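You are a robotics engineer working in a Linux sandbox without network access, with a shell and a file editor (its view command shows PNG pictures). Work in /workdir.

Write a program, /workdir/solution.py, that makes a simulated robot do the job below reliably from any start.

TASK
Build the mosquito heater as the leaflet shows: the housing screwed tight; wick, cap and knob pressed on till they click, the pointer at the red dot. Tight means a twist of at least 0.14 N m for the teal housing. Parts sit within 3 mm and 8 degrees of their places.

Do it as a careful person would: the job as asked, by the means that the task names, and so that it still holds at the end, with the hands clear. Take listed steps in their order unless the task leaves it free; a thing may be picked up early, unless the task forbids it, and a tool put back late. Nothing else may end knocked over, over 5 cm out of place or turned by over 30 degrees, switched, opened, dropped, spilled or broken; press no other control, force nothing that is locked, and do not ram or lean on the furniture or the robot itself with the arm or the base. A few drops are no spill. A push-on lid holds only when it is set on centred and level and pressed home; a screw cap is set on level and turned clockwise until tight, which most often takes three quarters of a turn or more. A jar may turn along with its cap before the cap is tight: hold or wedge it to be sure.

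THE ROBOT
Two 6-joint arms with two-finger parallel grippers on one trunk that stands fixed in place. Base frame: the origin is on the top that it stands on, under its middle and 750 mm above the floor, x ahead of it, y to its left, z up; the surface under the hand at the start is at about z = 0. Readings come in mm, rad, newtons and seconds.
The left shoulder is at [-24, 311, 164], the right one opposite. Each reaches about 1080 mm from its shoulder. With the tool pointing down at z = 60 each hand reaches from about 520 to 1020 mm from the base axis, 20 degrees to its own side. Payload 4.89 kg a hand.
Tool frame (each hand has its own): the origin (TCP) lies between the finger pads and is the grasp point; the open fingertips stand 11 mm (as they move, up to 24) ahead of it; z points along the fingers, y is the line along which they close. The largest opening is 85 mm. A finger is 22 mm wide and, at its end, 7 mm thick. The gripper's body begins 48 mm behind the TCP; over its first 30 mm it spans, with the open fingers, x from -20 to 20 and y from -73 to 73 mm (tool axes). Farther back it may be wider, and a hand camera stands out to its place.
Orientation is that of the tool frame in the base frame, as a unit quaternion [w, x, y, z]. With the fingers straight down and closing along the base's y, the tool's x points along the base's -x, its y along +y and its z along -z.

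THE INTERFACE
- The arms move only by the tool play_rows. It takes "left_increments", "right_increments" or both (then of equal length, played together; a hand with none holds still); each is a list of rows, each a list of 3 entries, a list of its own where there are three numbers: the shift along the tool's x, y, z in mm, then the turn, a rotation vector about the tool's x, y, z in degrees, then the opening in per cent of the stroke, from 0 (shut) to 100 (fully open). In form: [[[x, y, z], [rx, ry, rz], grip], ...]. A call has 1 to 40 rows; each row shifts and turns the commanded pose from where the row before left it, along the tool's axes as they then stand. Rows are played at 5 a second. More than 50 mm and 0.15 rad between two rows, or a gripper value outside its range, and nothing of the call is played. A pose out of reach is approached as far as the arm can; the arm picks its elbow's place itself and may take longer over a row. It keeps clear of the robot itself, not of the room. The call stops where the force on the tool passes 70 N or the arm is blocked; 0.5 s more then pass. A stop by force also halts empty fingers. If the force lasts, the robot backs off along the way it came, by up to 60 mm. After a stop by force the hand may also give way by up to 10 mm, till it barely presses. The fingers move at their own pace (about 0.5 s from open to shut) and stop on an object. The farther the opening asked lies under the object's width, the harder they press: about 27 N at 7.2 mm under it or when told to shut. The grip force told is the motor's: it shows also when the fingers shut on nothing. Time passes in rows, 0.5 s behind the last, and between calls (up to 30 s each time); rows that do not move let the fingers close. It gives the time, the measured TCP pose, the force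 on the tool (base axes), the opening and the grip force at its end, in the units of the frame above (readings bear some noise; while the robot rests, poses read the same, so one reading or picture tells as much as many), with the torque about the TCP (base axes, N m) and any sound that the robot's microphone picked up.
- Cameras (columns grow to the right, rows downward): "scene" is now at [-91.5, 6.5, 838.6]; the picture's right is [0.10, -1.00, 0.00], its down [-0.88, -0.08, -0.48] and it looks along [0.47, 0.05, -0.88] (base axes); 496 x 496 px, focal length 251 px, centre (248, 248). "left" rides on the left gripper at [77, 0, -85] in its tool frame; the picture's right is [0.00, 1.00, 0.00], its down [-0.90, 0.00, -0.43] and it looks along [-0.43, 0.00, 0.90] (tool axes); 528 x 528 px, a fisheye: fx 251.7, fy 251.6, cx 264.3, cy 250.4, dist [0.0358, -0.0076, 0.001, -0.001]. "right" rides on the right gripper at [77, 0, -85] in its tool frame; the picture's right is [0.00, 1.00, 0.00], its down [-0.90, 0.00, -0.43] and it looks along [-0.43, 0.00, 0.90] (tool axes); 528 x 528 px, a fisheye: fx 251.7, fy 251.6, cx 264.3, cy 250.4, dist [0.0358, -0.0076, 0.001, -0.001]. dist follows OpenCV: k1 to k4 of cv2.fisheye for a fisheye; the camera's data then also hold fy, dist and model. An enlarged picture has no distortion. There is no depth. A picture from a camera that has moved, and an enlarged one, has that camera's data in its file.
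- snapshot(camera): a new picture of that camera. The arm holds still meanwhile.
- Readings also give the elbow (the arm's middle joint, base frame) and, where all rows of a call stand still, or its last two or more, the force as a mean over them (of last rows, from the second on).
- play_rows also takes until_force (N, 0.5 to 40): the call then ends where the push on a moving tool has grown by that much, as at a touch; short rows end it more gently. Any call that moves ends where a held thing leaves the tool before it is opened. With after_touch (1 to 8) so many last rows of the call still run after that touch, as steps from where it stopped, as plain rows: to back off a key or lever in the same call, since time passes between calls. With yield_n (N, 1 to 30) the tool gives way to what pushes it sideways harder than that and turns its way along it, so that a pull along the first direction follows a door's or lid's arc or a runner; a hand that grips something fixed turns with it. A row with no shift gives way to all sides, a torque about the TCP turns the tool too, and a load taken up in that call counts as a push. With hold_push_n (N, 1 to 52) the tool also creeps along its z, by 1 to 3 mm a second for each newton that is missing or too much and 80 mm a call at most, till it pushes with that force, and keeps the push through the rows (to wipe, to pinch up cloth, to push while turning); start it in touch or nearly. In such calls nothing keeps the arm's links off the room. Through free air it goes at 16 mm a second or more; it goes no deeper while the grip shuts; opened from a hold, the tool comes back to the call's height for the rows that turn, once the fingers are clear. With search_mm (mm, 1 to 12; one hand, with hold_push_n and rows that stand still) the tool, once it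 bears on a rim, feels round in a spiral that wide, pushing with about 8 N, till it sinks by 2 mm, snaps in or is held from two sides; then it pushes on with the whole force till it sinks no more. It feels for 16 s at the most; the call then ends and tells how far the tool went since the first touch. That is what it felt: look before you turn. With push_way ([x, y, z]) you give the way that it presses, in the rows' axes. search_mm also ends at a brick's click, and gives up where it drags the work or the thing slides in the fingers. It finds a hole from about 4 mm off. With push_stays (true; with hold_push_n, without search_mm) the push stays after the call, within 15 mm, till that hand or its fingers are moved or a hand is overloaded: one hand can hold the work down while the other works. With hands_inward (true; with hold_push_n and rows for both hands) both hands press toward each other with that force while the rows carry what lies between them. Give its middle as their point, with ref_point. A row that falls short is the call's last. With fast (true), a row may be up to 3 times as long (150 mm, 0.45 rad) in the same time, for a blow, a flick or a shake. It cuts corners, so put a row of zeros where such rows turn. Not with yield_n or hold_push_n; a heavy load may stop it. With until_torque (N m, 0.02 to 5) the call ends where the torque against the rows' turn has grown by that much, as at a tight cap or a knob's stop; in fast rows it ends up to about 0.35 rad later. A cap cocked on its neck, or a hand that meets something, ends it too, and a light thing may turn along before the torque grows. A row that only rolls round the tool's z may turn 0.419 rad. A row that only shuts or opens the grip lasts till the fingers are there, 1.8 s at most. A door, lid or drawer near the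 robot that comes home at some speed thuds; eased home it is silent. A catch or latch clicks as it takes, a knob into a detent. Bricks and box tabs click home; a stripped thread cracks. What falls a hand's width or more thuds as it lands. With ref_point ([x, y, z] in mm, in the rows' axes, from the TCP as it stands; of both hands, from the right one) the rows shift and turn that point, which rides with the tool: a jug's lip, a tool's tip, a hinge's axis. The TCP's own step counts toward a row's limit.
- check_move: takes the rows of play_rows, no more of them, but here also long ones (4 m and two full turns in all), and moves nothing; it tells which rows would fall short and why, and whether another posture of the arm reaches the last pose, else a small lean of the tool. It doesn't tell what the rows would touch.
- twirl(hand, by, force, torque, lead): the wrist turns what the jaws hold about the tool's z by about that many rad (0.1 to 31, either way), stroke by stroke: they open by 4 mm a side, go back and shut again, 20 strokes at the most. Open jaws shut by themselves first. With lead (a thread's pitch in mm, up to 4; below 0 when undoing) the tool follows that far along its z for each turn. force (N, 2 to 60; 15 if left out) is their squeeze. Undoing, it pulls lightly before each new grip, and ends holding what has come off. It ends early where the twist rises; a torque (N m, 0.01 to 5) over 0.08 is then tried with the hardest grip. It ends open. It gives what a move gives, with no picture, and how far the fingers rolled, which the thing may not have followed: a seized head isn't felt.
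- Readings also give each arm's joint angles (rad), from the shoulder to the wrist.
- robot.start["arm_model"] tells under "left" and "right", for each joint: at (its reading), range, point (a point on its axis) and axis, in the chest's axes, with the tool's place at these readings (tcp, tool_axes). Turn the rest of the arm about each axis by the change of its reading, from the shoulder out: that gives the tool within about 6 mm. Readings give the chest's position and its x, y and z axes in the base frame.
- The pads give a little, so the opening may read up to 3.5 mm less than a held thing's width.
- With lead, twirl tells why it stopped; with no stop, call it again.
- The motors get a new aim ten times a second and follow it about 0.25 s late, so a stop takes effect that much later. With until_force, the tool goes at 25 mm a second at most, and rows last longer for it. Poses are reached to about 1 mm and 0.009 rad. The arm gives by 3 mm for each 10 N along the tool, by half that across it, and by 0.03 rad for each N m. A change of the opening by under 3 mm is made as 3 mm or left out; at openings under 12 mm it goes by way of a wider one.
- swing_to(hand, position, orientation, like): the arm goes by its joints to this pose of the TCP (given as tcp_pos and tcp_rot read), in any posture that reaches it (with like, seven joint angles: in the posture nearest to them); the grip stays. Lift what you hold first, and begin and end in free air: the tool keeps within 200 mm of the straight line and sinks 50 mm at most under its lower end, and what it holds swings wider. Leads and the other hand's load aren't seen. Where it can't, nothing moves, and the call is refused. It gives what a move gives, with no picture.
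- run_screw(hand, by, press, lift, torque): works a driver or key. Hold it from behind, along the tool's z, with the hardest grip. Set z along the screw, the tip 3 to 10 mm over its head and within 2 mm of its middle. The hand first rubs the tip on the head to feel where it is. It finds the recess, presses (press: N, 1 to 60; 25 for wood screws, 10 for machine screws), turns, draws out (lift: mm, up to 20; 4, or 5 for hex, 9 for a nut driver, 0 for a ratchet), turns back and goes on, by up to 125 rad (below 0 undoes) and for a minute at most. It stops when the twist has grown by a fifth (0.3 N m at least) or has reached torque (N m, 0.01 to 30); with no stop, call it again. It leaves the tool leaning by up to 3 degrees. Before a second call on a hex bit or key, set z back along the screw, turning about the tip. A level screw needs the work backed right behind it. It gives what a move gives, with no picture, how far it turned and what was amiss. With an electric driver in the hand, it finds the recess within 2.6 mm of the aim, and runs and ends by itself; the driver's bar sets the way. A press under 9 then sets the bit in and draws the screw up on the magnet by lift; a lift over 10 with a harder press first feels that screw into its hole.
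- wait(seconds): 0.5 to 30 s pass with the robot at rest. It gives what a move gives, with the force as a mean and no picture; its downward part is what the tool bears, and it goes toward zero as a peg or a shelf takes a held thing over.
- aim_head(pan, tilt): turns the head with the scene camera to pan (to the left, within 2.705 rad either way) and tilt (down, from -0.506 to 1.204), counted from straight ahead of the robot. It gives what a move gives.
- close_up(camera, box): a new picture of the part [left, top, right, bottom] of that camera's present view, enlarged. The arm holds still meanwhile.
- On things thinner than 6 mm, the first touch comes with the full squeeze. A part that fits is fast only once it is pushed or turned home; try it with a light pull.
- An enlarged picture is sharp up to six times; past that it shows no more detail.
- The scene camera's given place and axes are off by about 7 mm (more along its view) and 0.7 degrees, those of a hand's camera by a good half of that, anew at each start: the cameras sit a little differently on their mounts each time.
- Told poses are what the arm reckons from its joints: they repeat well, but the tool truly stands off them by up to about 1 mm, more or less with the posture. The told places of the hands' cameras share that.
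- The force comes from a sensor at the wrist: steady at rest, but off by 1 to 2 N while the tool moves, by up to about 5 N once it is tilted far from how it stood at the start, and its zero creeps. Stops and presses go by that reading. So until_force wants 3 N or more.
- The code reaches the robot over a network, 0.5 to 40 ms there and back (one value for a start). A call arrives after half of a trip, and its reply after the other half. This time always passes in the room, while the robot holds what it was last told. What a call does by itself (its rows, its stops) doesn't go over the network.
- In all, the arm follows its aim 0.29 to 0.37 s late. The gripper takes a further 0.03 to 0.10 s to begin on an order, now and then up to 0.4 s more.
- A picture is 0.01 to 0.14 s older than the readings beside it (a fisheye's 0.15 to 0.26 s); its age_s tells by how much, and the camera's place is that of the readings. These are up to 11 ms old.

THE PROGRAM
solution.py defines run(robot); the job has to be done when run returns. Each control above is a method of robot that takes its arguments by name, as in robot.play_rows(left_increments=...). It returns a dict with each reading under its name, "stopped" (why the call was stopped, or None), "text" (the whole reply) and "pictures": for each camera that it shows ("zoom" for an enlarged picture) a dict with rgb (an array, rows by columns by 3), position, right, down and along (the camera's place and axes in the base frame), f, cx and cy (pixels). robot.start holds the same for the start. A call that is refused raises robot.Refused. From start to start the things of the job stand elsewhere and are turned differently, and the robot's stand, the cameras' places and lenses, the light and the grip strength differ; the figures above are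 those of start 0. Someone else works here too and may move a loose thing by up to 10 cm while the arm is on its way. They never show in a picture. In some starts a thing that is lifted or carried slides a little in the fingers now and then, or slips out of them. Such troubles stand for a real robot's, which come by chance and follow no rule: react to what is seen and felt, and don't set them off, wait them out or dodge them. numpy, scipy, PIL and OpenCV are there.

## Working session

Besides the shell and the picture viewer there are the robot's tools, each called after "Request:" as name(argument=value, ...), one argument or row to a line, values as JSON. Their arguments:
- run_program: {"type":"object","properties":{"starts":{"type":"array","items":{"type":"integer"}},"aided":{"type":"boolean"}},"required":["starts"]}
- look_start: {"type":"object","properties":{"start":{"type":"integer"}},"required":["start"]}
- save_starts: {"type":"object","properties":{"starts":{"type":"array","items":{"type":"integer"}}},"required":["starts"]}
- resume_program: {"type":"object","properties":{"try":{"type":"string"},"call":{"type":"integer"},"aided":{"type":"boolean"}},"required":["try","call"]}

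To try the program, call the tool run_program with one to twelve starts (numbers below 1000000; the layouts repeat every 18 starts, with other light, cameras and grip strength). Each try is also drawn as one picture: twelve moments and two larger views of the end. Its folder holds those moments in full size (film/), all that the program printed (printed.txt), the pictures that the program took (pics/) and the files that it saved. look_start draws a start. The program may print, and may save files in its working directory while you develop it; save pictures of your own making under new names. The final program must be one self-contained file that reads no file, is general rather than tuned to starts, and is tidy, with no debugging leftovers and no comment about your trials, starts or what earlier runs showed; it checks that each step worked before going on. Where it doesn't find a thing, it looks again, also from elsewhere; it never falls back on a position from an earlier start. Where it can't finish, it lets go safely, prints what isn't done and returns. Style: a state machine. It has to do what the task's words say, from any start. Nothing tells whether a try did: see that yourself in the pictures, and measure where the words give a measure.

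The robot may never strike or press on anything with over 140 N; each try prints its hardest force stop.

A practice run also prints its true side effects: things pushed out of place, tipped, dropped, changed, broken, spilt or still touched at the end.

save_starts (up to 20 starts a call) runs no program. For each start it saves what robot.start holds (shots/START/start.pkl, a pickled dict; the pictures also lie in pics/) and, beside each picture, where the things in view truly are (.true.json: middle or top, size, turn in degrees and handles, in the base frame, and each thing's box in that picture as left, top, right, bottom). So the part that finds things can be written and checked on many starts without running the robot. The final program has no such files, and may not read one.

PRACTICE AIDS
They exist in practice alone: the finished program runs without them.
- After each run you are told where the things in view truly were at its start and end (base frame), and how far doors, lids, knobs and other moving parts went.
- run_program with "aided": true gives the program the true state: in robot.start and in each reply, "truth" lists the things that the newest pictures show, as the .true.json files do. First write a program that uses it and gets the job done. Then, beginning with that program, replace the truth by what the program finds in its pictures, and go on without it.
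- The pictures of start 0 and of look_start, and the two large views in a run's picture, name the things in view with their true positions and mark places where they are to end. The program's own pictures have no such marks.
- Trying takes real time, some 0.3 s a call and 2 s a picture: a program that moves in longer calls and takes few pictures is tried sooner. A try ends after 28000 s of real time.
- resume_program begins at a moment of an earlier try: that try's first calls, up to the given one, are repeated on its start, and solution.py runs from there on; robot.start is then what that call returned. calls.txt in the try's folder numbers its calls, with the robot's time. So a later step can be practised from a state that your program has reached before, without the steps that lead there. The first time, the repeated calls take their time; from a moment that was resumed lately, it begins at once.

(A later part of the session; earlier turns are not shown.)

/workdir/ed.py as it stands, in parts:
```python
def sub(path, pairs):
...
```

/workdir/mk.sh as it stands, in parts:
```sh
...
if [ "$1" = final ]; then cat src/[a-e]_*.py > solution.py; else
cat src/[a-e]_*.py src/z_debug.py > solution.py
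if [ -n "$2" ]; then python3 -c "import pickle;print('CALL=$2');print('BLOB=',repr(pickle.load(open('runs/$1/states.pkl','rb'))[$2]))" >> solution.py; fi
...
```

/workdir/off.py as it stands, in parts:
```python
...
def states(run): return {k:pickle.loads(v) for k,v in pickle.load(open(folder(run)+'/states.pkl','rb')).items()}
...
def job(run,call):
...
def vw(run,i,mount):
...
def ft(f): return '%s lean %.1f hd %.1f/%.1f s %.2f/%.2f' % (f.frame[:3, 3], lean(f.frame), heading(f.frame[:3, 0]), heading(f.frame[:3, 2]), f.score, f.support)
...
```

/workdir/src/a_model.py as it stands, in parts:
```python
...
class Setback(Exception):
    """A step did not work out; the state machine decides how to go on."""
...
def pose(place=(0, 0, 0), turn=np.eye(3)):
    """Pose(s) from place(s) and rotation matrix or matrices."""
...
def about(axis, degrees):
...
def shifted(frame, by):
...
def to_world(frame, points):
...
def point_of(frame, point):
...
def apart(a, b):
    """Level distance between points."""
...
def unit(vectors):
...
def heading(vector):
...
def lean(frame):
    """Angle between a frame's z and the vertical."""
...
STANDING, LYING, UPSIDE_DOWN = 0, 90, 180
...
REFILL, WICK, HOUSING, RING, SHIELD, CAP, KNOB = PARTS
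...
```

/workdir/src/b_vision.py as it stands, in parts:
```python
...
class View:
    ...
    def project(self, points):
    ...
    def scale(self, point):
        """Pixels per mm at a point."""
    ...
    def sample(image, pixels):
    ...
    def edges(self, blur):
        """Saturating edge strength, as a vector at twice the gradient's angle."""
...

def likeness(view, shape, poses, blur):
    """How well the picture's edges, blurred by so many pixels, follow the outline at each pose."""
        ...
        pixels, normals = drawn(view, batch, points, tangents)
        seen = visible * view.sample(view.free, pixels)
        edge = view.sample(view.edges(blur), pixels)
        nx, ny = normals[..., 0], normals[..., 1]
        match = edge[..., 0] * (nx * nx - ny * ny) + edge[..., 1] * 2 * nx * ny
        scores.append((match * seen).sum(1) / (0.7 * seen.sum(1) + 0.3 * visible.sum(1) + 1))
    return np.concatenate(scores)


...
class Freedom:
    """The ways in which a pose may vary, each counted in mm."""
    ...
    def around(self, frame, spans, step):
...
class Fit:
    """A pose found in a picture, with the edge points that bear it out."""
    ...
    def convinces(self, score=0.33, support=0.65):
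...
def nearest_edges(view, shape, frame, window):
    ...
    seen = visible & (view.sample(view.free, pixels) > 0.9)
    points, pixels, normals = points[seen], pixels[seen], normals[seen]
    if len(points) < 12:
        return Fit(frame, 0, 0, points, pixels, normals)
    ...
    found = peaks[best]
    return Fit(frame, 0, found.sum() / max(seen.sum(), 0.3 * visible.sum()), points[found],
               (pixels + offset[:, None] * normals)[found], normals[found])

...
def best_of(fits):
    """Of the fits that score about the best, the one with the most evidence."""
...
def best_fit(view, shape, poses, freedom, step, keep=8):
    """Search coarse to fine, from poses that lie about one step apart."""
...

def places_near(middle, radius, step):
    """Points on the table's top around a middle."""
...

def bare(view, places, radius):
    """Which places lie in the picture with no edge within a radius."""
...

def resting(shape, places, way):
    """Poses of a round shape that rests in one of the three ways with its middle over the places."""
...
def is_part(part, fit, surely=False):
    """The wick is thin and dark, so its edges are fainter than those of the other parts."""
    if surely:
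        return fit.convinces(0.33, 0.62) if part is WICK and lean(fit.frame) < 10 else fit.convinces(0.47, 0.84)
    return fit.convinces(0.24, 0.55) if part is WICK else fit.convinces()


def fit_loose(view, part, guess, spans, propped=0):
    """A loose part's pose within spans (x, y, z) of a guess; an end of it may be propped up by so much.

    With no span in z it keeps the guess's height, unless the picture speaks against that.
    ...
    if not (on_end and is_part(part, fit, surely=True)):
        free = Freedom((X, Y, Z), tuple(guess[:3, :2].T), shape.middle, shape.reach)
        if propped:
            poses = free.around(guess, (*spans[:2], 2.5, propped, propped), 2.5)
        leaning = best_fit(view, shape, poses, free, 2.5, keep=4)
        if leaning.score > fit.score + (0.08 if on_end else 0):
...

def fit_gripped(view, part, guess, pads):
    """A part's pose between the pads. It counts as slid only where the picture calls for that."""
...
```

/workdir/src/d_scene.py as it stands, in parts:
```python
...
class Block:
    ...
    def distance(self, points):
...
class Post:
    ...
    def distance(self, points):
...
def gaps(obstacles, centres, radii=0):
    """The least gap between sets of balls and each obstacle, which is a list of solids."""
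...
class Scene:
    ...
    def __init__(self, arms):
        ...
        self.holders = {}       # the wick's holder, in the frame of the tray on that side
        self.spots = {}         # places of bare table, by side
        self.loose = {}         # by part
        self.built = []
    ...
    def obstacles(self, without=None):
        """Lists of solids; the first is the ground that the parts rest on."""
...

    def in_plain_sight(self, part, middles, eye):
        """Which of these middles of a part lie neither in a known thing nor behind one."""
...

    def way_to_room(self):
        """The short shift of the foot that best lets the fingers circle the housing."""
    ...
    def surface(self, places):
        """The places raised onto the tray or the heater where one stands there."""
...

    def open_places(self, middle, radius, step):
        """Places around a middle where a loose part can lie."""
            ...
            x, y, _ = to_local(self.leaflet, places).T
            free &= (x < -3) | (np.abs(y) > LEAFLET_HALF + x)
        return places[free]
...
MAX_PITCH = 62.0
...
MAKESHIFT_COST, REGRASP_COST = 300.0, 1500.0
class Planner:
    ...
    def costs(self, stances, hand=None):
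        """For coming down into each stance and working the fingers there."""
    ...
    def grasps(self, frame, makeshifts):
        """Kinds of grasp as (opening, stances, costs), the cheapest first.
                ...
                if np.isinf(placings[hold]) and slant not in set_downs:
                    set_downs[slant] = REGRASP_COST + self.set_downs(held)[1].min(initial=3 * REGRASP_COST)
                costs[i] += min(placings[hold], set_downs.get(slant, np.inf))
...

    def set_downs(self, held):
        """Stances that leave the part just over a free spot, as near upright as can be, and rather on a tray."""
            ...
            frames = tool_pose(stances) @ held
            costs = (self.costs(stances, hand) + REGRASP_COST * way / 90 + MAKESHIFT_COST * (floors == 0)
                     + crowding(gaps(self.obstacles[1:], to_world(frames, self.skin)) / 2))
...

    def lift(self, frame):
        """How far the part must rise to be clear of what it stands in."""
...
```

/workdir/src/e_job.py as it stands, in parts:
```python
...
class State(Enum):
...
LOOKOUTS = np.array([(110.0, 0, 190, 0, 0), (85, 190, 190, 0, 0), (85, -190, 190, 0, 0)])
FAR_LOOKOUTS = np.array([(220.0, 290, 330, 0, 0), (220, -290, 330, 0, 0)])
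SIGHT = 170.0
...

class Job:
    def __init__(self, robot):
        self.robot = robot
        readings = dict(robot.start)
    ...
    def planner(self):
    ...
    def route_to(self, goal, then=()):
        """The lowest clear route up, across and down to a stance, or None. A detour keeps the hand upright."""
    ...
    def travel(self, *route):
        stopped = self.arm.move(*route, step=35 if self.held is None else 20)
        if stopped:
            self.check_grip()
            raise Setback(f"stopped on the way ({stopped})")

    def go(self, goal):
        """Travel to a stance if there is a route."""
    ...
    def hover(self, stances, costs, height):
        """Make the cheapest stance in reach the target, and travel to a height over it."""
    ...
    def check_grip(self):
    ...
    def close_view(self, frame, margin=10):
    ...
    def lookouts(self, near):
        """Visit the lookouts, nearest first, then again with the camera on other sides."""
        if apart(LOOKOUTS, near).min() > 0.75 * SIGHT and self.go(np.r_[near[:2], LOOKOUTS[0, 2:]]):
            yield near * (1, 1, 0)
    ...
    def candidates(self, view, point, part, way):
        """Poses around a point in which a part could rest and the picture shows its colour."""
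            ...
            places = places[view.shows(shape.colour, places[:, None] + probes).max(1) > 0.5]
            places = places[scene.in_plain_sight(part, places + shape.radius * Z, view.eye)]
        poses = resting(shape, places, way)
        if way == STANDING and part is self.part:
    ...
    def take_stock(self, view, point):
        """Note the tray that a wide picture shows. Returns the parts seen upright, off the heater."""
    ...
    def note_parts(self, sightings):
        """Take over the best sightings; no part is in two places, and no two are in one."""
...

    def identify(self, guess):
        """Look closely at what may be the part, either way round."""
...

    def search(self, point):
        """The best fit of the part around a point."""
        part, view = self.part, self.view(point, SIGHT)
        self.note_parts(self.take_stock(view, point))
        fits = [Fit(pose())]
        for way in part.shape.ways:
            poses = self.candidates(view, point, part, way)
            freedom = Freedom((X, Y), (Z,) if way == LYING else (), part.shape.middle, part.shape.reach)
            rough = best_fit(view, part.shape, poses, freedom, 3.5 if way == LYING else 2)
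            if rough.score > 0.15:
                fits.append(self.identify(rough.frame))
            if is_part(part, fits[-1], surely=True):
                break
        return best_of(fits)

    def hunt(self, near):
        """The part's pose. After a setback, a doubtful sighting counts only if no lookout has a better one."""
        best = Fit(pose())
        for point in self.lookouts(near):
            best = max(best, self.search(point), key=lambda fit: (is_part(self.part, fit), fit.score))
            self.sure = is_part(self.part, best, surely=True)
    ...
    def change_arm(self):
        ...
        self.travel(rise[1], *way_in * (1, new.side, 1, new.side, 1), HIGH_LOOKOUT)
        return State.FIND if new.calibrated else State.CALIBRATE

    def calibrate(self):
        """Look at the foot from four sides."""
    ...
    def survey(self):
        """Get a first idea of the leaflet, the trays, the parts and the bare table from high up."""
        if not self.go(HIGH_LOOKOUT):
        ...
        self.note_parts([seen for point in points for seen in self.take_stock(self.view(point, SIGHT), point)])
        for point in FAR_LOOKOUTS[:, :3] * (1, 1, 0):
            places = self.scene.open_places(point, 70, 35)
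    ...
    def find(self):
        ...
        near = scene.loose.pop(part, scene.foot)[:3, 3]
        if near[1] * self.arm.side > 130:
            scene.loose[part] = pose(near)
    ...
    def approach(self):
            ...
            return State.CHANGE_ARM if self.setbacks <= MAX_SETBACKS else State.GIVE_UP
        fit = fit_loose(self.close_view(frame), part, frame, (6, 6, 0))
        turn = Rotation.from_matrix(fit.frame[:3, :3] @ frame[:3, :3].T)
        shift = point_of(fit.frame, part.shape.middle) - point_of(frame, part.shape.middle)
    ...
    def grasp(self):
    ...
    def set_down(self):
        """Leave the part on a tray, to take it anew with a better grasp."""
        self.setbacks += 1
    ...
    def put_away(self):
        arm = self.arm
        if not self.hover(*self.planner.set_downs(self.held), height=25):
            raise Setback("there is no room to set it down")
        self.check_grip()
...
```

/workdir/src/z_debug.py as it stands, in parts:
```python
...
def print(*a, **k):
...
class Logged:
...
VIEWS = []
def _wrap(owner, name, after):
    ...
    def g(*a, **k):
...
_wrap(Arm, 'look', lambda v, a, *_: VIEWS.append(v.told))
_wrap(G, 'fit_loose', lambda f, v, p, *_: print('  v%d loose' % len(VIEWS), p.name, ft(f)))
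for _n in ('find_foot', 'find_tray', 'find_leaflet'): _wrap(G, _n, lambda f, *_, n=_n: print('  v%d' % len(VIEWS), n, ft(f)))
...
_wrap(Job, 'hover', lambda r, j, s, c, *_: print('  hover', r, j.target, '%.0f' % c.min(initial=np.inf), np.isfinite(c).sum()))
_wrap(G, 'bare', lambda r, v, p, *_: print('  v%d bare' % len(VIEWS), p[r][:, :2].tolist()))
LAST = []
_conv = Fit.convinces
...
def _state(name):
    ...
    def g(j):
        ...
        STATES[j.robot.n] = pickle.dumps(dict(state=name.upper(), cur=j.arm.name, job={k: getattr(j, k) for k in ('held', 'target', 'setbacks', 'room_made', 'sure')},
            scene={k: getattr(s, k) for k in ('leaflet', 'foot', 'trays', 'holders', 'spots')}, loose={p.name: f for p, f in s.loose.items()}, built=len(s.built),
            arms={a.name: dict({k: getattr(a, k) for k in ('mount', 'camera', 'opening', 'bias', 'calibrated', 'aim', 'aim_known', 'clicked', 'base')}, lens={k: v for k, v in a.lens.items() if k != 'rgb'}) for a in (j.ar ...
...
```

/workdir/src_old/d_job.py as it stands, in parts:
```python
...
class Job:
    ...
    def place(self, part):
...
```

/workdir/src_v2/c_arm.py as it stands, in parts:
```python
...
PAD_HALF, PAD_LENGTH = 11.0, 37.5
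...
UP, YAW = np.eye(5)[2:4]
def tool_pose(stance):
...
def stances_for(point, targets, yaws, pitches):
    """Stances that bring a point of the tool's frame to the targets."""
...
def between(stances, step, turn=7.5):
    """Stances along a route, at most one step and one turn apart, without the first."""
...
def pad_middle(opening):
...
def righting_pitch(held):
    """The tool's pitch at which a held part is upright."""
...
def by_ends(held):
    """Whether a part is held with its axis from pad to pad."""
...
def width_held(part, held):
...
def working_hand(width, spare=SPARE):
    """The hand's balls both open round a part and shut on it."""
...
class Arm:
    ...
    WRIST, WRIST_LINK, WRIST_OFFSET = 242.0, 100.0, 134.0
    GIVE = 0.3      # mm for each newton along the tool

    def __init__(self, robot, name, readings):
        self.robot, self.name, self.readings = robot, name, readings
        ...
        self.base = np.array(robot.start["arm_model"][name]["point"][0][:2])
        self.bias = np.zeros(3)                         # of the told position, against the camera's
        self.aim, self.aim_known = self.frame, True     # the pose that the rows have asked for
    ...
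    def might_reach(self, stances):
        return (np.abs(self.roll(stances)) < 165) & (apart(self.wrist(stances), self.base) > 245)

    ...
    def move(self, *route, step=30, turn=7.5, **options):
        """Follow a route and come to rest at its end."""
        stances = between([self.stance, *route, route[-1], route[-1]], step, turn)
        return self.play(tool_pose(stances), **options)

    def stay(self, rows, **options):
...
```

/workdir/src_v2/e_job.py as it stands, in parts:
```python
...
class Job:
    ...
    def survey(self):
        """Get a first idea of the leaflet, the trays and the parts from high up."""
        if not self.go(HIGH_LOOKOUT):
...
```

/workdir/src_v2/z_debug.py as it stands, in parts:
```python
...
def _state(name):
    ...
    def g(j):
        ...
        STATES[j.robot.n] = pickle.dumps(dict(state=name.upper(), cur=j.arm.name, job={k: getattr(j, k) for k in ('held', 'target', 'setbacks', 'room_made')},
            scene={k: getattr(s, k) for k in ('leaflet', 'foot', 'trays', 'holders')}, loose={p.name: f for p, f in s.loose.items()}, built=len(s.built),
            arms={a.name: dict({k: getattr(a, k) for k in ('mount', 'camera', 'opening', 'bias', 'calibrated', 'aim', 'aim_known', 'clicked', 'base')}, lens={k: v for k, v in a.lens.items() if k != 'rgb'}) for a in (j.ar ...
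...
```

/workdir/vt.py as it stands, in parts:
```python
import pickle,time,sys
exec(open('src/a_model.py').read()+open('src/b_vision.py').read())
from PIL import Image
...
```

```bash
cd /workdir && cat > /tmp/e5.py <<'E'
from ed import sub
sub('src/b_vision.py',[
('''def likeness(view, shape, poses, blur):''','''def weighed(poses, normals, visible):
    """Edge directions at twice their angle, and the weights of the outline's points.

    A lying shape's short sides count as much as its long ones, or any two parallel edges would pass for it.
    """
    nx, ny = np.moveaxis(normals, -1, 0)
    directions, count = np.stack([nx * nx - ny * ny, 2 * nx * ny], -1), visible.sum(-1, keepdims=True) + 1e-6
    main = (np.abs(poses[..., 2, 2:3]) < 0.5) * (directions * visible[..., None]).sum(-2) / count
    weights = visible * (1 - (directions * main[..., None, :]).sum(-1))
    return directions, weights * count / (weights.sum(-1, keepdims=True) + 1e-6)


def likeness(view, shape, poses, blur):'''),
(('''        seen = visible * view.sample(view.free, pixels)
''','''        scores.append((match'''),'''        directions, weights = weighed(batch, normals, visible)
        seen = weights * view.sample(view.free, pixels)
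        match = (view.sample(view.edges(blur), pixels) * directions).sum(-1)
'''),
('''    points, pixels, normals = points[seen], pixels[seen], normals[seen]
''','''    weights = weighed(frame, normals, visible)[1][seen]
    points, pixels, normals = points[seen], pixels[seen], normals[seen]
'''),
('''found.sum() / max(seen.sum(), 0.3''','''weights[found].sum() / max(weights.sum(), 0.3'''),
('''def fit_loose(view, part, guess, spans, propped=0):
    """A loose part's pose within spans (x, y, z) of a guess; an end of it may be propped up by so much.
''','''def tilting(shape, frame):
    return Freedom((X, Y, Z), tuple(frame[:3, :2].T), shape.middle, shape.reach)


def fit_loose(view, part, guess, spans):
    """A loose part's pose within spans (x, y, z) of a guess; it may lean on something.
'''),
('''        free = Freedom((X, Y, Z), tuple(guess[:3, :2].T), shape.middle, shape.reach)
        if propped:
            poses = free.around(guess, (*spans[:2], 2.5, propped, propped), 2.5)
''','''        free = tilting(shape, guess)
'''),
('''def fit_gripped(''','''def identify(view, part, guess):
    """Fit what may be the part either way round and, failing that, propped up on something."""
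    shape = part.shape

    def either_way(frame):
        return best_of([fit_loose(view, part, way, (3, 3, 0))
                        for way in (frame, frame @ pose(2 * shape.middle, about(Y, 180)))
                        if lean(way) < max(shape.ways) + 45])

    fit, free = either_way(guess), tilting(shape, guess)
    if is_part(part, fit, surely=True) or fit.score < 0.25:
        return fit
    poses = free.around(guess, (3, 3, 3, 1.3 * shape.radius, 1.3 * shape.radius), 2.5)
    propped = either_way(best_fit(view, shape, poses, free, 2.5).frame)
    return propped if is_part(part, propped, surely=True) else fit


def fit_gripped('''),
('''def places_near(''','''def rough_fits(view, shape, poses, freedom, step, count):
    """The best fits at so many different places, the most telling first."""
    scores = likeness(view, shape, poses, 0.5 * step * view.scale(poses[:, :3, 3].mean(0)))
    ranked, fits = poses[np.argsort(-scores)], []
    while len(ranked) and len(fits) < count:
        middles = point_of(ranked, shape.middle)
        near = apart(middles, middles[0]) < 15
        fits.append(best_fit(view, shape, ranked[near][:100], freedom, step, keep=4))
        ranked = ranked[~near]
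    return sorted(fits, key=lambda fit: -fit.score * fit.support)


def places_near('''),
('''        return fit.convinces(0.33, 0.62) if part is WICK and lean(fit.frame) < 10 else fit.convinces(0.47, 0.84)
''','''        upright_wick = part is WICK and lean(fit.frame) < 1 and fit.convinces(0.33, 0.62)
        return upright_wick or fit.convinces(0.47, 0.84) or fit.convinces(0.4, 0.92)
'''),
])
sub('src/c_arm.py',[
('''        """Follow a route and come to rest at its end."""
        stances = between([self.stance, *route, route[-1], route[-1]], step, turn)
        return self.play(tool_pose(stances), **options)
''','''        """Follow a route and come to rest at its end. A sideways lean, left by a stop, is taken out first."""
        level = tool_pose(self.stance)
        skew = Rotation.from_matrix(level[:3, :3].T @ self.aim[:3, :3]).as_rotvec(degrees=True)
        righting = [level @ pose(turn=about(unit(skew), angle)) for angle in np.arange(0, np.linalg.norm(skew) - 1, 5)]
        stances = between([self.stance, *route, route[-1], route[-1]], step, turn)
        return self.play(np.array([*righting[::-1], *tool_pose(stances)]), **options)
''')])
sub('src/d_scene.py',[
(('''    def in_plain_sight(''','''    def way_to_room(self):'''),''),
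('''    def open_places(''','''    def settled(self, part, frame, eye):
        """A lying part's pose, moved onto the ground along the line of sight, where a picture tells least."""
        skin, ray = to_world(frame, part.shape.skin()), point_of(frame, part.shape.middle) - eye
        gap = (skin - self.surface(skin))[skin[:, 2].argmin(), 2]
        doubtful = 20 < lean(frame) < 160 and abs(gap) < 1 + 0.02 * np.linalg.norm(ray)
        return shifted(frame, -gap * ray / ray[2]) if doubtful else frame

    def open_places('''),
('''REGRASP_COST * way / 90 +''','''REGRASP_COST * (way / 90) ** 2 +'''),
])
sub('src/e_job.py',[
('''            places = places[scene.in_plain_sight(part, places + shape.radius * Z, view.eye)]
''',''),
(('''    def identify(self''','''    def hunt('''),'''    def search(self, point):
        """The best fit of the part around a point: a wide picture suggests places, close ones decide."""
        part, shape, view = self.part, self.part.shape, self.view(point, SIGHT)
        self.note_parts(self.take_stock(view, point))
        fits = [Fit(pose())]
        for way in shape.ways:
            poses = self.candidates(view, point, part, way)
            freedom = Freedom((X, Y), (Z,) if way == LYING else (), shape.middle, shape.reach)
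            step, count = (3.5, 16) if way == LYING else (2, 4)
            for rough in rough_fits(view, shape, poses, freedom, step, count)[:count // 4] if len(poses) else []:
                if rough.convinces(0.15, 0.6 if way == LYING else 0):
                    close = self.close_view(rough.frame)
                    fit = identify(close, part, rough.frame)
                    fits.append(replace(fit, frame=self.scene.settled(part, fit.frame, close.eye)))
                    if is_part(part, fit, surely=True):
                        return fits[-1]
        return best_of(fits)

'''),
('''        fit = fit_loose(self.close_view(frame), part, frame, (6, 6, 0))
''','''        view = self.close_view(frame)
        fit = fit_loose(view, part, frame, (6, 6, 0))
        fit.frame = self.scene.settled(part, fit.frame, view.eye)
'''),
('''        if stopped:
            self.check_grip()
            raise Setback(f"stopped on the way ({stopped})")''','''        if stopped or np.linalg.norm(self.arm.frame[:3, 3] - route[-1][:3]) > 15:
            self.check_grip()
            raise Setback(f"stopped on the way ({stopped or 'out of reach'})")'''),
('''key=lambda fit: (is_part(self.part, fit), fit.score))''','''key=lambda fit: is_part(self.part, fit) * fit.score * fit.support)'''),
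])
E
PYTHONPATH=. python3 /tmp/e5.py; ./mk.sh; cat > /tmp/t7.py <<'E'
exec(open('off.py').read())
names=['ground','mast','baseL','baseR','leaf']+['o%d'%i for i in range(20)]
for R,call in (('029_start7',74),('029_start7',104)):
    j=job(R,call); pl=j.planner; print(j.scene.spots)
    S,c=pl.set_downs(j.held)
    for k in np.argsort(c)[:3]: print(S[k],c[k])
    t=S[:,0]>170
    for k in np.argsort(c+1e6*~t)[:3]: print('  table',S[k],c[k],pl.costs(S[k:k+1],working_hand(56)))
j=job('029_start1',792); v=vw('029_start1',220,j.arm.mount)
tool=j.arm.tool_in(v); j.arm.block_fingers(v,True)
st=states('029_start1'); held=[st[k]['job']['held'] for k in sorted(st) if 783<k<792 and st[k]['state']=='CARRY'][0]
print(ft(fit_gripped(v,KNOB,tool@held,tool@pose(pad_middle(28)))))
E
python3 /tmp/t7.py; grep -h "^  #" runs/027*/log.txt | grep -c "out of reach"
```

```text
{np.float64(1.0): array([[185., 255.,   0.],
       [185., 290.,   0.],
       [185., 325.,   0.],
       [220., 290.,   0.],
       [220., 325.,   0.],
       [220., 360.,   0.],
       [255., 325.,   0.]]), np.float64(-1.0): array([[ 185., -325.,    0.],
       [ 220., -360.,    0.],
       [ 220., -325.,    0.]])}
[  3.21 229.64  54.71 -30.     0.  ] 3113.4105100356946
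[  3.21 223.58  54.71  30.     0.  ] 3137.3243141028656
[ 18.32 193.05  54.71  30.     0.  ] 3287.0189189846305
  table [178.94 290.    49.71   0.     0.  ] 3300.0 [0.]
  table [178.94 325.    49.71  -0.     0.  ] 3300.2737803730406 [0.27]
  table [179.75 286.97  49.71  30.     0.  ] 3303.0 [3.]
{np.float64(1.0): array([[185., 255.,   0.],
       [185., 290.,   0.],
       [185., 325.,   0.],
       [220., 290.,   0.],
       [220., 325.,   0.],
       [220., 360.,   0.],
       [255., 325.,   0.]]), np.float64(-1.0): array([[ 185., -325.,    0.],
       [ 220., -360.,    0.],
       [ 220., -325.,    0.]])}
[  3.67 229.04  53.17 -30.     0.  ] 3126.336837437438
[  3.67 223.15  53.17  30.     0.  ] 3154.0359881309323
[179.12 290.    48.17   0.     0.  ] 3300.0
  table [179.12 290.    48.17   0.     0.  ] 3300.0 [0.]
  table [179.12 325.    48.17  -0.     0.  ] 3300.165345582592 [0.17]
  table [179.9  287.06  48.17  30.     0.  ] 3303.0 [3.]
[  46.83 -227.36   41.29] lean 178.5 hd -179.9/0.5 s 0.53/0.88
0
```

```bash
cd /workdir && cat > /tmp/t7.py <<'E'
exec(open('off.py').read())
names=['ground','mast','baseL','baseR','leaf']+['o%d'%i for i in range(20)]
j=job('029_start7',74); pl=j.planner; arm=j.arm
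for spot in ((185,290),(220,325),(255,325),(290,360),(220,400)):
  for hd in range(0,360,30):
    row=[]
    for yaw,p in ((hd+180,-48),(hd,56)):
        s=arm.unwound(stances_for(pad_middle(40),np.array([*spot,22.]),yaw,p))
        C,r=arm.balls(s,pl.hand); g=gaps(pl.obstacles,C,r); k=g[1:].argmin()+1
        d=np.min([o.distance(C)-r for o in pl.obstacles[k]],0)
        row.append('%6.0f roll %4.0f %6s %4.0f b%4d gr %4.0f'%(pl.costs(s[None])[0],arm.roll(s),names[k],g[k],d.argmin()-len(d),g[0]))
    print(spot,'%3d'%hd,' | '.join(row))
E
python3 /tmp/t7.py
```

```text
(185, 290)   0    inf roll  -56   leaf  -62 b  -7 gr    8 |    inf roll  125   leaf  -54 b  -7 gr   -5
(185, 290)  30    inf roll  -31   leaf  -24 b  -2 gr    8 |    inf roll  149   leaf  -53 b  -1 gr   -5
(185, 290)  60    inf roll   -7   leaf  -33 b  -2 gr    8 |    inf roll  173   leaf  -47 b  -2 gr   -5
(185, 290)  90    inf roll   16  baseL  -18 b  -8 gr    8 |    inf roll -164  baseL  -28 b  -8 gr   -5
(185, 290) 120    inf roll   41  baseL  -84 b-105 gr    8 |    inf roll -140  baseL  -84 b-104 gr   -5
(185, 290) 150    inf roll   67  baseL  -77 b-105 gr    8 |    inf roll -115  baseL  -77 b-104 gr   -5
(185, 290) 180    inf roll   96  baseL   -0 b-189 gr    8 |    inf roll  -86     o0  -11 b  -9 gr   -6
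(185, 290) 210    inf roll  129     o5  -29 b-194 gr    8 |    inf roll  -53     o5  -35 b -10 gr  -10
(185, 290) 240    inf roll  167   mast  -11 b  -7 gr    8 |    inf roll  -13   mast  -24 b  -8 gr  -10
(185, 290) 270    inf roll -152   leaf  -50 b  -5 gr    8 |    inf roll   29   leaf  -69 b  -5 gr   -5
(185, 290) 300    inf roll -115   leaf  -97 b  -5 gr    8 |    inf roll   67   leaf -120 b  -5 gr   -5
(185, 290) 330    inf roll  -84   leaf  -87 b  -6 gr    8 |    inf roll   98   leaf -109 b  -6 gr   -5
(220, 325)   0    inf roll  -56   leaf  -34 b  -6 gr    8 |    inf roll  126   leaf  -37 b  -6 gr   -5
(220, 325)  30    inf roll  -30   leaf  -75 b  -1 gr    8 |    inf roll  150   leaf  -77 b  -1 gr   -5
(220, 325)  60    inf roll   -6   leaf  -42 b  -1 gr    8 |    inf roll  174   leaf  -61 b  -1 gr   -5
(220, 325)  90    387 roll   18  baseL    7 b  -8 gr    8 |    inf roll -163   leaf    5 b  -1 gr   -5
(220, 325) 120    inf roll   43  baseL  -36 b-104 gr    8 |    inf roll -138  baseL  -47 b  -8 gr   -5
(220, 325) 150    inf roll   69  baseL -102 b-104 gr    8 |    inf roll -112  baseL -120 b-104 gr   -5
(220, 325) 180    inf roll   98  baseL  -32 b-104 gr    8 |    inf roll  -84  baseL  -30 b-104 gr   -5
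(220, 325) 210    755 roll  132     o4    1 b  -8 gr    8 |    inf roll  -50     o4  -39 b  -8 gr  -10
(220, 325) 240    inf roll  170   leaf  -15 b  -5 gr    8 |    inf roll  -11   leaf  -26 b  -5 gr   -5
(220, 325) 270    inf roll -151   leaf  -78 b  -5 gr    8 |    inf roll   31   leaf  -97 b  -5 gr   -5
(220, 325) 300    inf roll -114   leaf -126 b  -5 gr    8 |    inf roll   68   leaf -149 b  -5 gr   -5
(220, 325) 330    inf roll  -83   leaf  -87 b  -6 gr    8 |    inf roll   99   leaf -105 b  -7 gr   -5
(255, 325)   0    inf roll  -54   leaf  -21 b  -7 gr    8 |    inf roll  128   leaf  -21 b  -6 gr   -5
(255, 325)  30    inf roll  -28   leaf  -63 b  -1 gr    8 |    inf roll  152   leaf  -65 b  -1 gr   -5
(255, 325)  60    inf roll   -4   leaf  -63 b  -1 gr    8 |    inf roll  176   leaf  -63 b  -1 gr   -5
(255, 325)  90    inf roll   20   leaf   -8 b  -1 gr    8 |    inf roll -161   leaf  -16 b  -1 gr   -5
(255, 325) 120    inf roll   45  baseL  -31 b  -8 gr    8 |    inf roll -136  baseL  -48 b  -8 gr   -5
(255, 325) 150    inf roll   71  baseL  -87 b-105 gr    8 |    inf roll -110  baseL -111 b-106 gr   -5
(255, 325) 180    inf roll  101  baseL  -32 b-106 gr    8 |    inf roll  -81  baseL  -32 b-105 gr   -5
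(255, 325) 210    324 roll  135     o5   12 b  -8 gr    8 |    inf roll  -47     o4  -10 b  -8 gr   -5
(255, 325) 240    inf roll  173   leaf  -41 b  -5 gr    8 |    inf roll   -7   leaf  -52 b  -5 gr   -5
(255, 325) 270    inf roll -148   leaf -102 b  -5 gr    8 |    inf roll   34   leaf -121 b  -5 gr   -5
(255, 325) 300    inf roll -112   leaf -129 b  -5 gr    8 |    inf roll   70   leaf -135 b  -5 gr   -5
(255, 325) 330    inf roll  -81   leaf  -88 b  -7 gr    8 |    inf roll  101   leaf -101 b  -8 gr   -5
(290, 360)   0    inf roll  -53   leaf  -17 b  -1 gr    8 |    inf roll  128   leaf  -48 b  -1 gr   -5
(290, 360)  30    inf roll  -28   leaf  -48 b  -1 gr    8 |    inf roll  153   leaf  -50 b  -1 gr   -5
(290, 360)  60    inf roll   -3   leaf  -56 b  -1 gr    8 |    inf roll  177   leaf  -28 b  -1 gr   -5
(290, 360)  90    inf roll   21   leaf  -26 b  -1 gr    8 |    inf roll -159   leaf   -1 b  -1 gr   -5
(290, 360) 120    inf roll   46  baseL  -20 b  -8 gr    8 |    inf roll -135  baseL  -20 b  -8 gr   -5
(290, 360) 150    inf roll   73  baseL  -63 b  -8 gr    8 |    inf roll -108  baseL  -79 b  -8 gr   -5
(290, 360) 180    inf roll  103  baseL  -59 b-106 gr    8 |    inf roll  -79  baseL  -66 b-106 gr   -5
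(290, 360) 210    inf roll  137   leaf  -13 b  -5 gr    8 |    inf roll  -45     o5  -37 b  -8 gr   -5
(290, 360) 240    inf roll  175   leaf  -69 b  -5 gr    8 |    inf roll   -6   leaf  -80 b  -5 gr   -5
(290, 360) 270    inf roll -147   leaf -130 b  -5 gr    8 |    inf roll   35   leaf -150 b  -5 gr   -5
(290, 360) 300    inf roll -111   leaf -132 b  -6 gr    8 |    inf roll   71   leaf -142 b  -6 gr   -5
(290, 360) 330    inf roll  -80   leaf  -71 b  -7 gr    8 |    inf roll  101   leaf  -80 b  -7 gr   -5
(220, 400)   0    inf roll  -58   leaf  -41 b  -1 gr    8 |    inf roll  123   leaf  -69 b  -1 gr   -5
(220, 400)  30    inf roll  -33   leaf  -69 b  -1 gr    8 |    inf roll  148   leaf  -70 b  -1 gr   -5
(220, 400)  60    inf roll   -8   leaf  -16 b  -1 gr    8 |    inf roll  172   leaf   12 b  -1 gr   -5
(220, 400)  90    318 roll   17  baseL   19 b -18 gr    8 |    inf roll -164  baseL   20 b-184 gr   -5
(220, 400) 120    inf roll   42  baseL  -29 b  -8 gr    8 |    inf roll -139  baseL  -26 b  -8 gr   -5
(220, 400) 150    inf roll   68  baseL  -63 b-104 gr    8 |    inf roll -113  baseL  -71 b  -8 gr   -5
(220, 400) 180    inf roll   97  baseL -107 b-104 gr    8 |    inf roll  -84  baseL -100 b-102 gr   -5
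(220, 400) 210    inf roll  130  baseL  -24 b-104 gr    8 |    inf roll  -51     o5  -33 b  -7 gr   -5
(220, 400) 240    inf roll  167   leaf  -19 b  -5 gr    8 |    inf roll  -13     o5  -30 b  -8 gr   -5
(220, 400) 270    inf roll -154   leaf  -85 b  -5 gr    8 |    inf roll   27   leaf -104 b  -5 gr   -5
(220, 400) 300    inf roll -118   leaf -137 b  -5 gr    8 |    inf roll   64   leaf -144 b  -5 gr   -5
(220, 400) 330    inf roll  -86   leaf  -86 b  -6 gr    8 |    inf roll   95   leaf  -96 b  -6 gr   -5
```

```bash
cd /workdir && cat > /tmp/t7.py <<'E'
exec(open('off.py').read())
j=job('029_start7',74); pl=j.planner; arm=j.arm
hd=np.arange(0,360,15.)
print('     ',' '.join('%4d'%y for y in range(450,-460,-40)))
for x in range(420,-41,-35):
    row=[]
    for y in range(450,-460,-40):
        p=np.array([x,y,27.])
        a=pl.costs(arm.unwound(stances_for(pad_middle(40),p,hd+180,-48)))
        b=np.minimum(*[pl.costs(arm.unwound(stances_for(pad_middle(40),p,hd+d,0))) for d in (0,180)])
        n=((a<700)&(b<400)).sum(); row.append('%4s'%(n or '.'))
    print('%5d'%x,' '.join(row))
E
python3 /tmp/t7.py
```

```text
       450  410  370  330  290  250  210  170  130   90   50   10  -30  -70 -110 -150 -190 -230 -270 -310 -350 -390 -430
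  420    .    .    2    .    .    .    .    .    .    .    .    .    .    .    .    .    .    .    .    9   10   11   14
  385    .    .    .    .    .    .    .    .    .    .    .    .    .    .    .    .    .    .    .    8    9   11   12
  350    .    .    .    .    .    .    .    .    .    .    .    .    .    .    .    .    .    .    .    7    9   10   11
  315    .    .    .    .    .    .    .    .    .    .    .    .    .    .    .    .    .    .    .    7    8    9   10
  280    .    .    .    .    .    .    .    .    .    .    .    .    .    .    .    .    .    .    .    6    .    .    .
  245    6    .    .    .    .    .    .    .    .    .    .    .    .    .    .    .    .    .    .    .    .    .    .
  210    5    2    .    .    .    1    .    .    .    .    .    .    .    .    .    .    .    .    .    .    .    .    .
  175    .    .    .    .    .    1    .    .    1    2    .    .    .    1    3    4    5    .    .    .    .    .    .
  140    .    .    .    .    .    .    .    .    1    2    .    .    .    .    3    .    .    .    .    .    .    .    .
  105    .    .    .    .    .    .    .    .    1    1    .    .    .    .    .    .    .    .    .    .    .    .    .
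   70    .    .    .    .    .    .    .    .    .    .    .    .    .    .    .    .    .    .    .    .    .    .    .
   35    .    .    .    .    .    1    .    .    .    .    .    .    .    .    6    2    .    .    .    .    .    .    .
    0    .    .    .    .    .    1    1    .    .    .    .    .    .    .    .    3    .    .    .    .    .    .    .
  -35    .    .    .    .    2    2    1    .    .    .    .    .    .    .    5    9   12    .    .    .    .    .    .
```

```bash
cd /workdir && cat > /tmp/e6.py <<'E'
from ed import sub
sub('src/b_vision.py',[
(('''def bare(view''','''def resting('''),'''def find_bare_spot(view, near):
    """The nearest place with no edges to be seen around it, or None."""
    places = places_near(near, 45, 15)
    pixels = view.project(places[:, None] + places_near(0 * X, 75, 3))
    plain = np.linalg.norm(view.sample(view.edges(2), pixels), axis=-1) < 0.6
    places = places[(plain * view.sample(view.free, pixels)).mean(1) > 0.985]
    return min(places, key=lambda place: apart(place, near), default=None)


''')])
sub('src/c_arm.py',[
('''    GIVE = 0.3      # mm for each newton along the tool
''','''    GIVE = 0.3      # mm for each newton along the tool
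    NEAREST = 245.0     # that the wrist can come to the arm's base
'''),
('''self.base) > 245)''','''self.base) > self.NEAREST)'''),
('''        self.bias = np.zeros(3) ''','''        self.yard = np.r_[self.base + (365, 50 * self.side), 0]     # where it has room to take a part anew
        self.bias = np.zeros(3) '''),
])
sub('src/d_scene.py',[
('''        self.spots = {}         # places of bare table, by side
''',''),
('''LEAFLET_HALF + x)''','''LEAFLET_HALF + np.minimum(x, 70))'''),
('''REGRASP_COST + self.set_downs(held)[1].min(initial=3 * REGRASP_COST)''','''self.set_downs(held, self.arm.yard)[1].min(initial=6 * REGRASP_COST)'''),
(('''    def set_downs(''','''    def lift('''),'''    def set_downs(self, held, spot):
        """Stances that leave the part just over a spot: as near upright as can be, and handy for the next grasp."""
        part, shape, slant = self.part, self.part.shape, righting_pitch(held)
        load, hand = part_balls(part, held), working_hand(width_held(part, held))
        options = [(np.zeros((0, 5)), [])]
        for way in (LYING,) if part is WICK or by_ends(held) else shape.ways:
            pitch = 0 if by_ends(held) else slant - np.copysign(way, slant)
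            if abs(pitch) > MAX_PITCH:
                continue
            stances = self.arm.unwound(stances_for(point_of(held, shape.middle), spot, np.arange(0, 360, 15), pitch))
            centres, radii = self.arm.balls(stances[:1], np.vstack([load, hand]))
            stances += (3 - (centres[..., 2] - radii).min()) * UP
            frames = tool_pose(stances) @ held
            fall = to_world(frames[0], self.skin)[:, 2].min()
            costs = self.costs(stances, hand) + REGRASP_COST * (1 + (way / 90) ** 2 + fall / 20)
            if way == LYING:
                pads = point_of(frames, (part.tips + PAD_HALF) * Z) * (1, 1, 0) + 30 * Z
                next_grasps = stances_for(pad_middle(part.width), pads, heading(-frames[:, :3, 2]), -48)
                costs += np.minimum(self.costs(self.arm.unwound(next_grasps)), REGRASP_COST)
            options.append((stances, costs))
        return tuple(np.concatenate(column) for column in zip(*options))

'''),
])
sub('src/e_job.py',[
('''the trays, the parts and the bare table from high up''','''the trays and the parts from high up'''),
(('''        for point in FAR_LOOKOUTS[:, :3] * (1, 1, 0):''','''        return State.FIND

    def make_room'''),''),
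('''        if near[1] * self.arm.side > 130:''','''        if apart(near, self.arm.base) < self.arm.NEAREST:'''),
('''Leave the part on a tray, to''','''Leave the part on the bare table, to'''),
('''        if not self.hover(*self.planner.set_downs(self.held), height=25):
''','''        spot = find_bare_spot(self.view(arm.yard, SIGHT), arm.yard) if self.go(lookout_over(arm.yard)) else None
        if spot is None or not self.hover(*self.planner.set_downs(self.held, spot), height=25):
'''),
('''self.go(np.r_[near[:2], LOOKOUTS[0, 2:]]):''','''self.go(lookout_over(near)):'''),
('''

class Job:''','''

def lookout_over(place):
    return np.r_[place[:2], LOOKOUTS[0, 2:]]


class Job:'''),
])
sub('src/z_debug.py',[("'trays', 'holders', 'spots')","'trays', 'holders')"),
(("_wrap(G, 'bare'","LAST = []"),"_wrap(G, 'find_bare_spot', lambda r, *_: print('  v%d bare' % len(VIEWS), r))\n"),
("_wrap(G, 'fit_loose', lambda f, v, p, *_: print('  v%d loose' % len(VIEWS), p.name, ft(f)))","_wrap(G, 'fit_loose', lambda f, v, p, *_: 'either_way' in ''.join(traceback.format_stack(limit=6)) or print('  v%d loose' % len(VIEWS), p.name, ft(f)))\n_wrap(G, 'identify', lambda f, v, p, *_: print('  v%d loose id' % len(VIEWS), p.name, ft(f)))")])
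E
PYTHONPATH=. python3 /tmp/e6.py; ./mk.sh; cat > /tmp/t7.py <<'E'
exec(open('off.py').read())
Arm.reaches=lambda s,r: s.might_reach(between([s.stance,*r],20)).all()
for R,call in (('029_start7',74),('029_start7',104),('029_start6',118),('029_start1',792),('028_start6',133),('028_start1',91)):
    j=job(R,call); pl=j.planner; t=time.time()
    r=j.route_to(lookout_over(j.arm.yard)); print(R,j.arm.name,j.arm.stance,None if r is None else np.round(r).tolist(),time.time()-t)
    S,c=pl.set_downs(j.held,j.arm.yard)
    for k in np.argsort(c)[:2]: print('   ',righting_pitch(j.held),S[k],c[k])
j=job('029_start1',783)
for o,S,c in j.planner.grasps(j.scene.loose[KNOB],True): print(o,S[c.argmin()],c.min())
E
python3 /tmp/t7.py; cat mkdrop.py | head -40
```

```text
029_start7 right [  31.13   79.36  133.84 -138.18  -14.97] None 0.6627647876739502
    168.0514713495362 [ 429.28 -474.28   49.71 -225.      0.  ] 3520.222246491757
    168.0514713495362 [ 420.72 -465.72   49.71  -45.      0.  ] 3520.222246491757
029_start7 right [  5.47 228.01  70.24 -29.52   0.02] None 0.5617501735687256
    91.88894183514284 [ 429.16 -474.16   48.17 -225.      0.  ] 3520.2162672312716
    91.88894183514284 [ 420.84 -465.84   48.17  -45.      0.  ] 3520.2162672312716
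029_start6 left [ 96.28  92.77  45.99 -29.84  -7.49] None 0.26461362838745117
    78.89593743720752 [447.24 447.47  28.47 135.   -11.1 ] 3749.7838856943117
    78.89593743720752 [452.31 454.    28.47 150.   -11.1 ] 3752.7838856943117
029_start1 left [  47.18 -227.05   52.54   -0.03   -0.03] None 0.2963292598724365
    152.20890751343202 [417.74 462.53  27.95  45.   -27.79] 8682.382377808759
    152.20890751343202 [419.92 460.91  27.95  60.   -27.79] 8683.882377808759
028_start6 right [ 48.93 104.29  46.48 -50.45 -30.02] None 1.3995137214660645
    54.2778474836052 [ 425.5  -470.25   29.34 -135.    -35.72] 3792.993151235797
    54.2778474836052 [ 425.42 -470.37   29.34 -150.    -35.72] 3795.9931512357966
028_start1 right [ 44.54 150.2   54.7  -25.     7.53] None 0.4755363464355469
    94.4593501321215 [ 445.   -450.05   28.38 -135.      4.46] 3659.2111503052784
    94.4593501321215 [ 449.48 -455.91   28.38 -150.      4.46] 3662.2111503052784
42.0 [  38.86 -229.81   31.75   15.    -45.  ] 4263.5672139522585
35.0 [  44.6  -228.     37.75   10.    -45.  ] 4462.18193257802
# mkdrop(plans by layout) -> /tmp/x.py : test hook that lets a part fall while it is carried
import json,glob
def mkdrop(plans,extra=''):
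    K={}
    for s in range(18):
        d=json.load(open(glob.glob('shots/%d/pics/*scene.true.json'%s)[0])); t=d if isinstance(d,list) else d['things']
        K[s]=[c for n in ('heater foot','teal housing') for x in t if x['name']==n for c in x['centre'][:2]]
    open('/tmp/x.py','w').write('''
KEYS=%r
PLANS=%r
%s
PLAN={}
_run=run
def run(robot):
    if 'BLOB' not in G:
        k=[c for n in ('heater foot','teal housing') for x in robot.start['truth'] if x['name']==n for c in x['centre'][:2]]
        PLAN.update(PLANS[min(KEYS,key=lambda s:np.abs(np.subtract(KEYS[s],k)).sum())])
    _run(robot)
_travel=Job.travel
def travel(j,*route):
    if j.held is None or j.part.name not in PLAN: return _travel(j,*route)
    st=between([j.arm.stance,*route],20); st=st[:max(int(len(st)*PLAN.pop(j.part.name)),1)]
    j.arm.play(tool_pose(st)); print('TEST DROP',j.part.name,(j.arm.frame@j.held)[:3,3])
    j.arm.opening=j.part.width+8; j.arm.play(tool_pose(between([j.arm.stance,*route[1:]],10)[:2])); j.arm.grip(0)
    r=j.robot.r.snapshot(camera='scene'); j.robot.n+=1
    print('TRUE',[(x['name'],x['centre'],x.get('tilt')) for x in r.get('truth',[]) if j.part.name in x['name'] and 'tray' not in x['name']])
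    j.check_grip()
Job.travel=travel
'''%(K,plans,extra))
```

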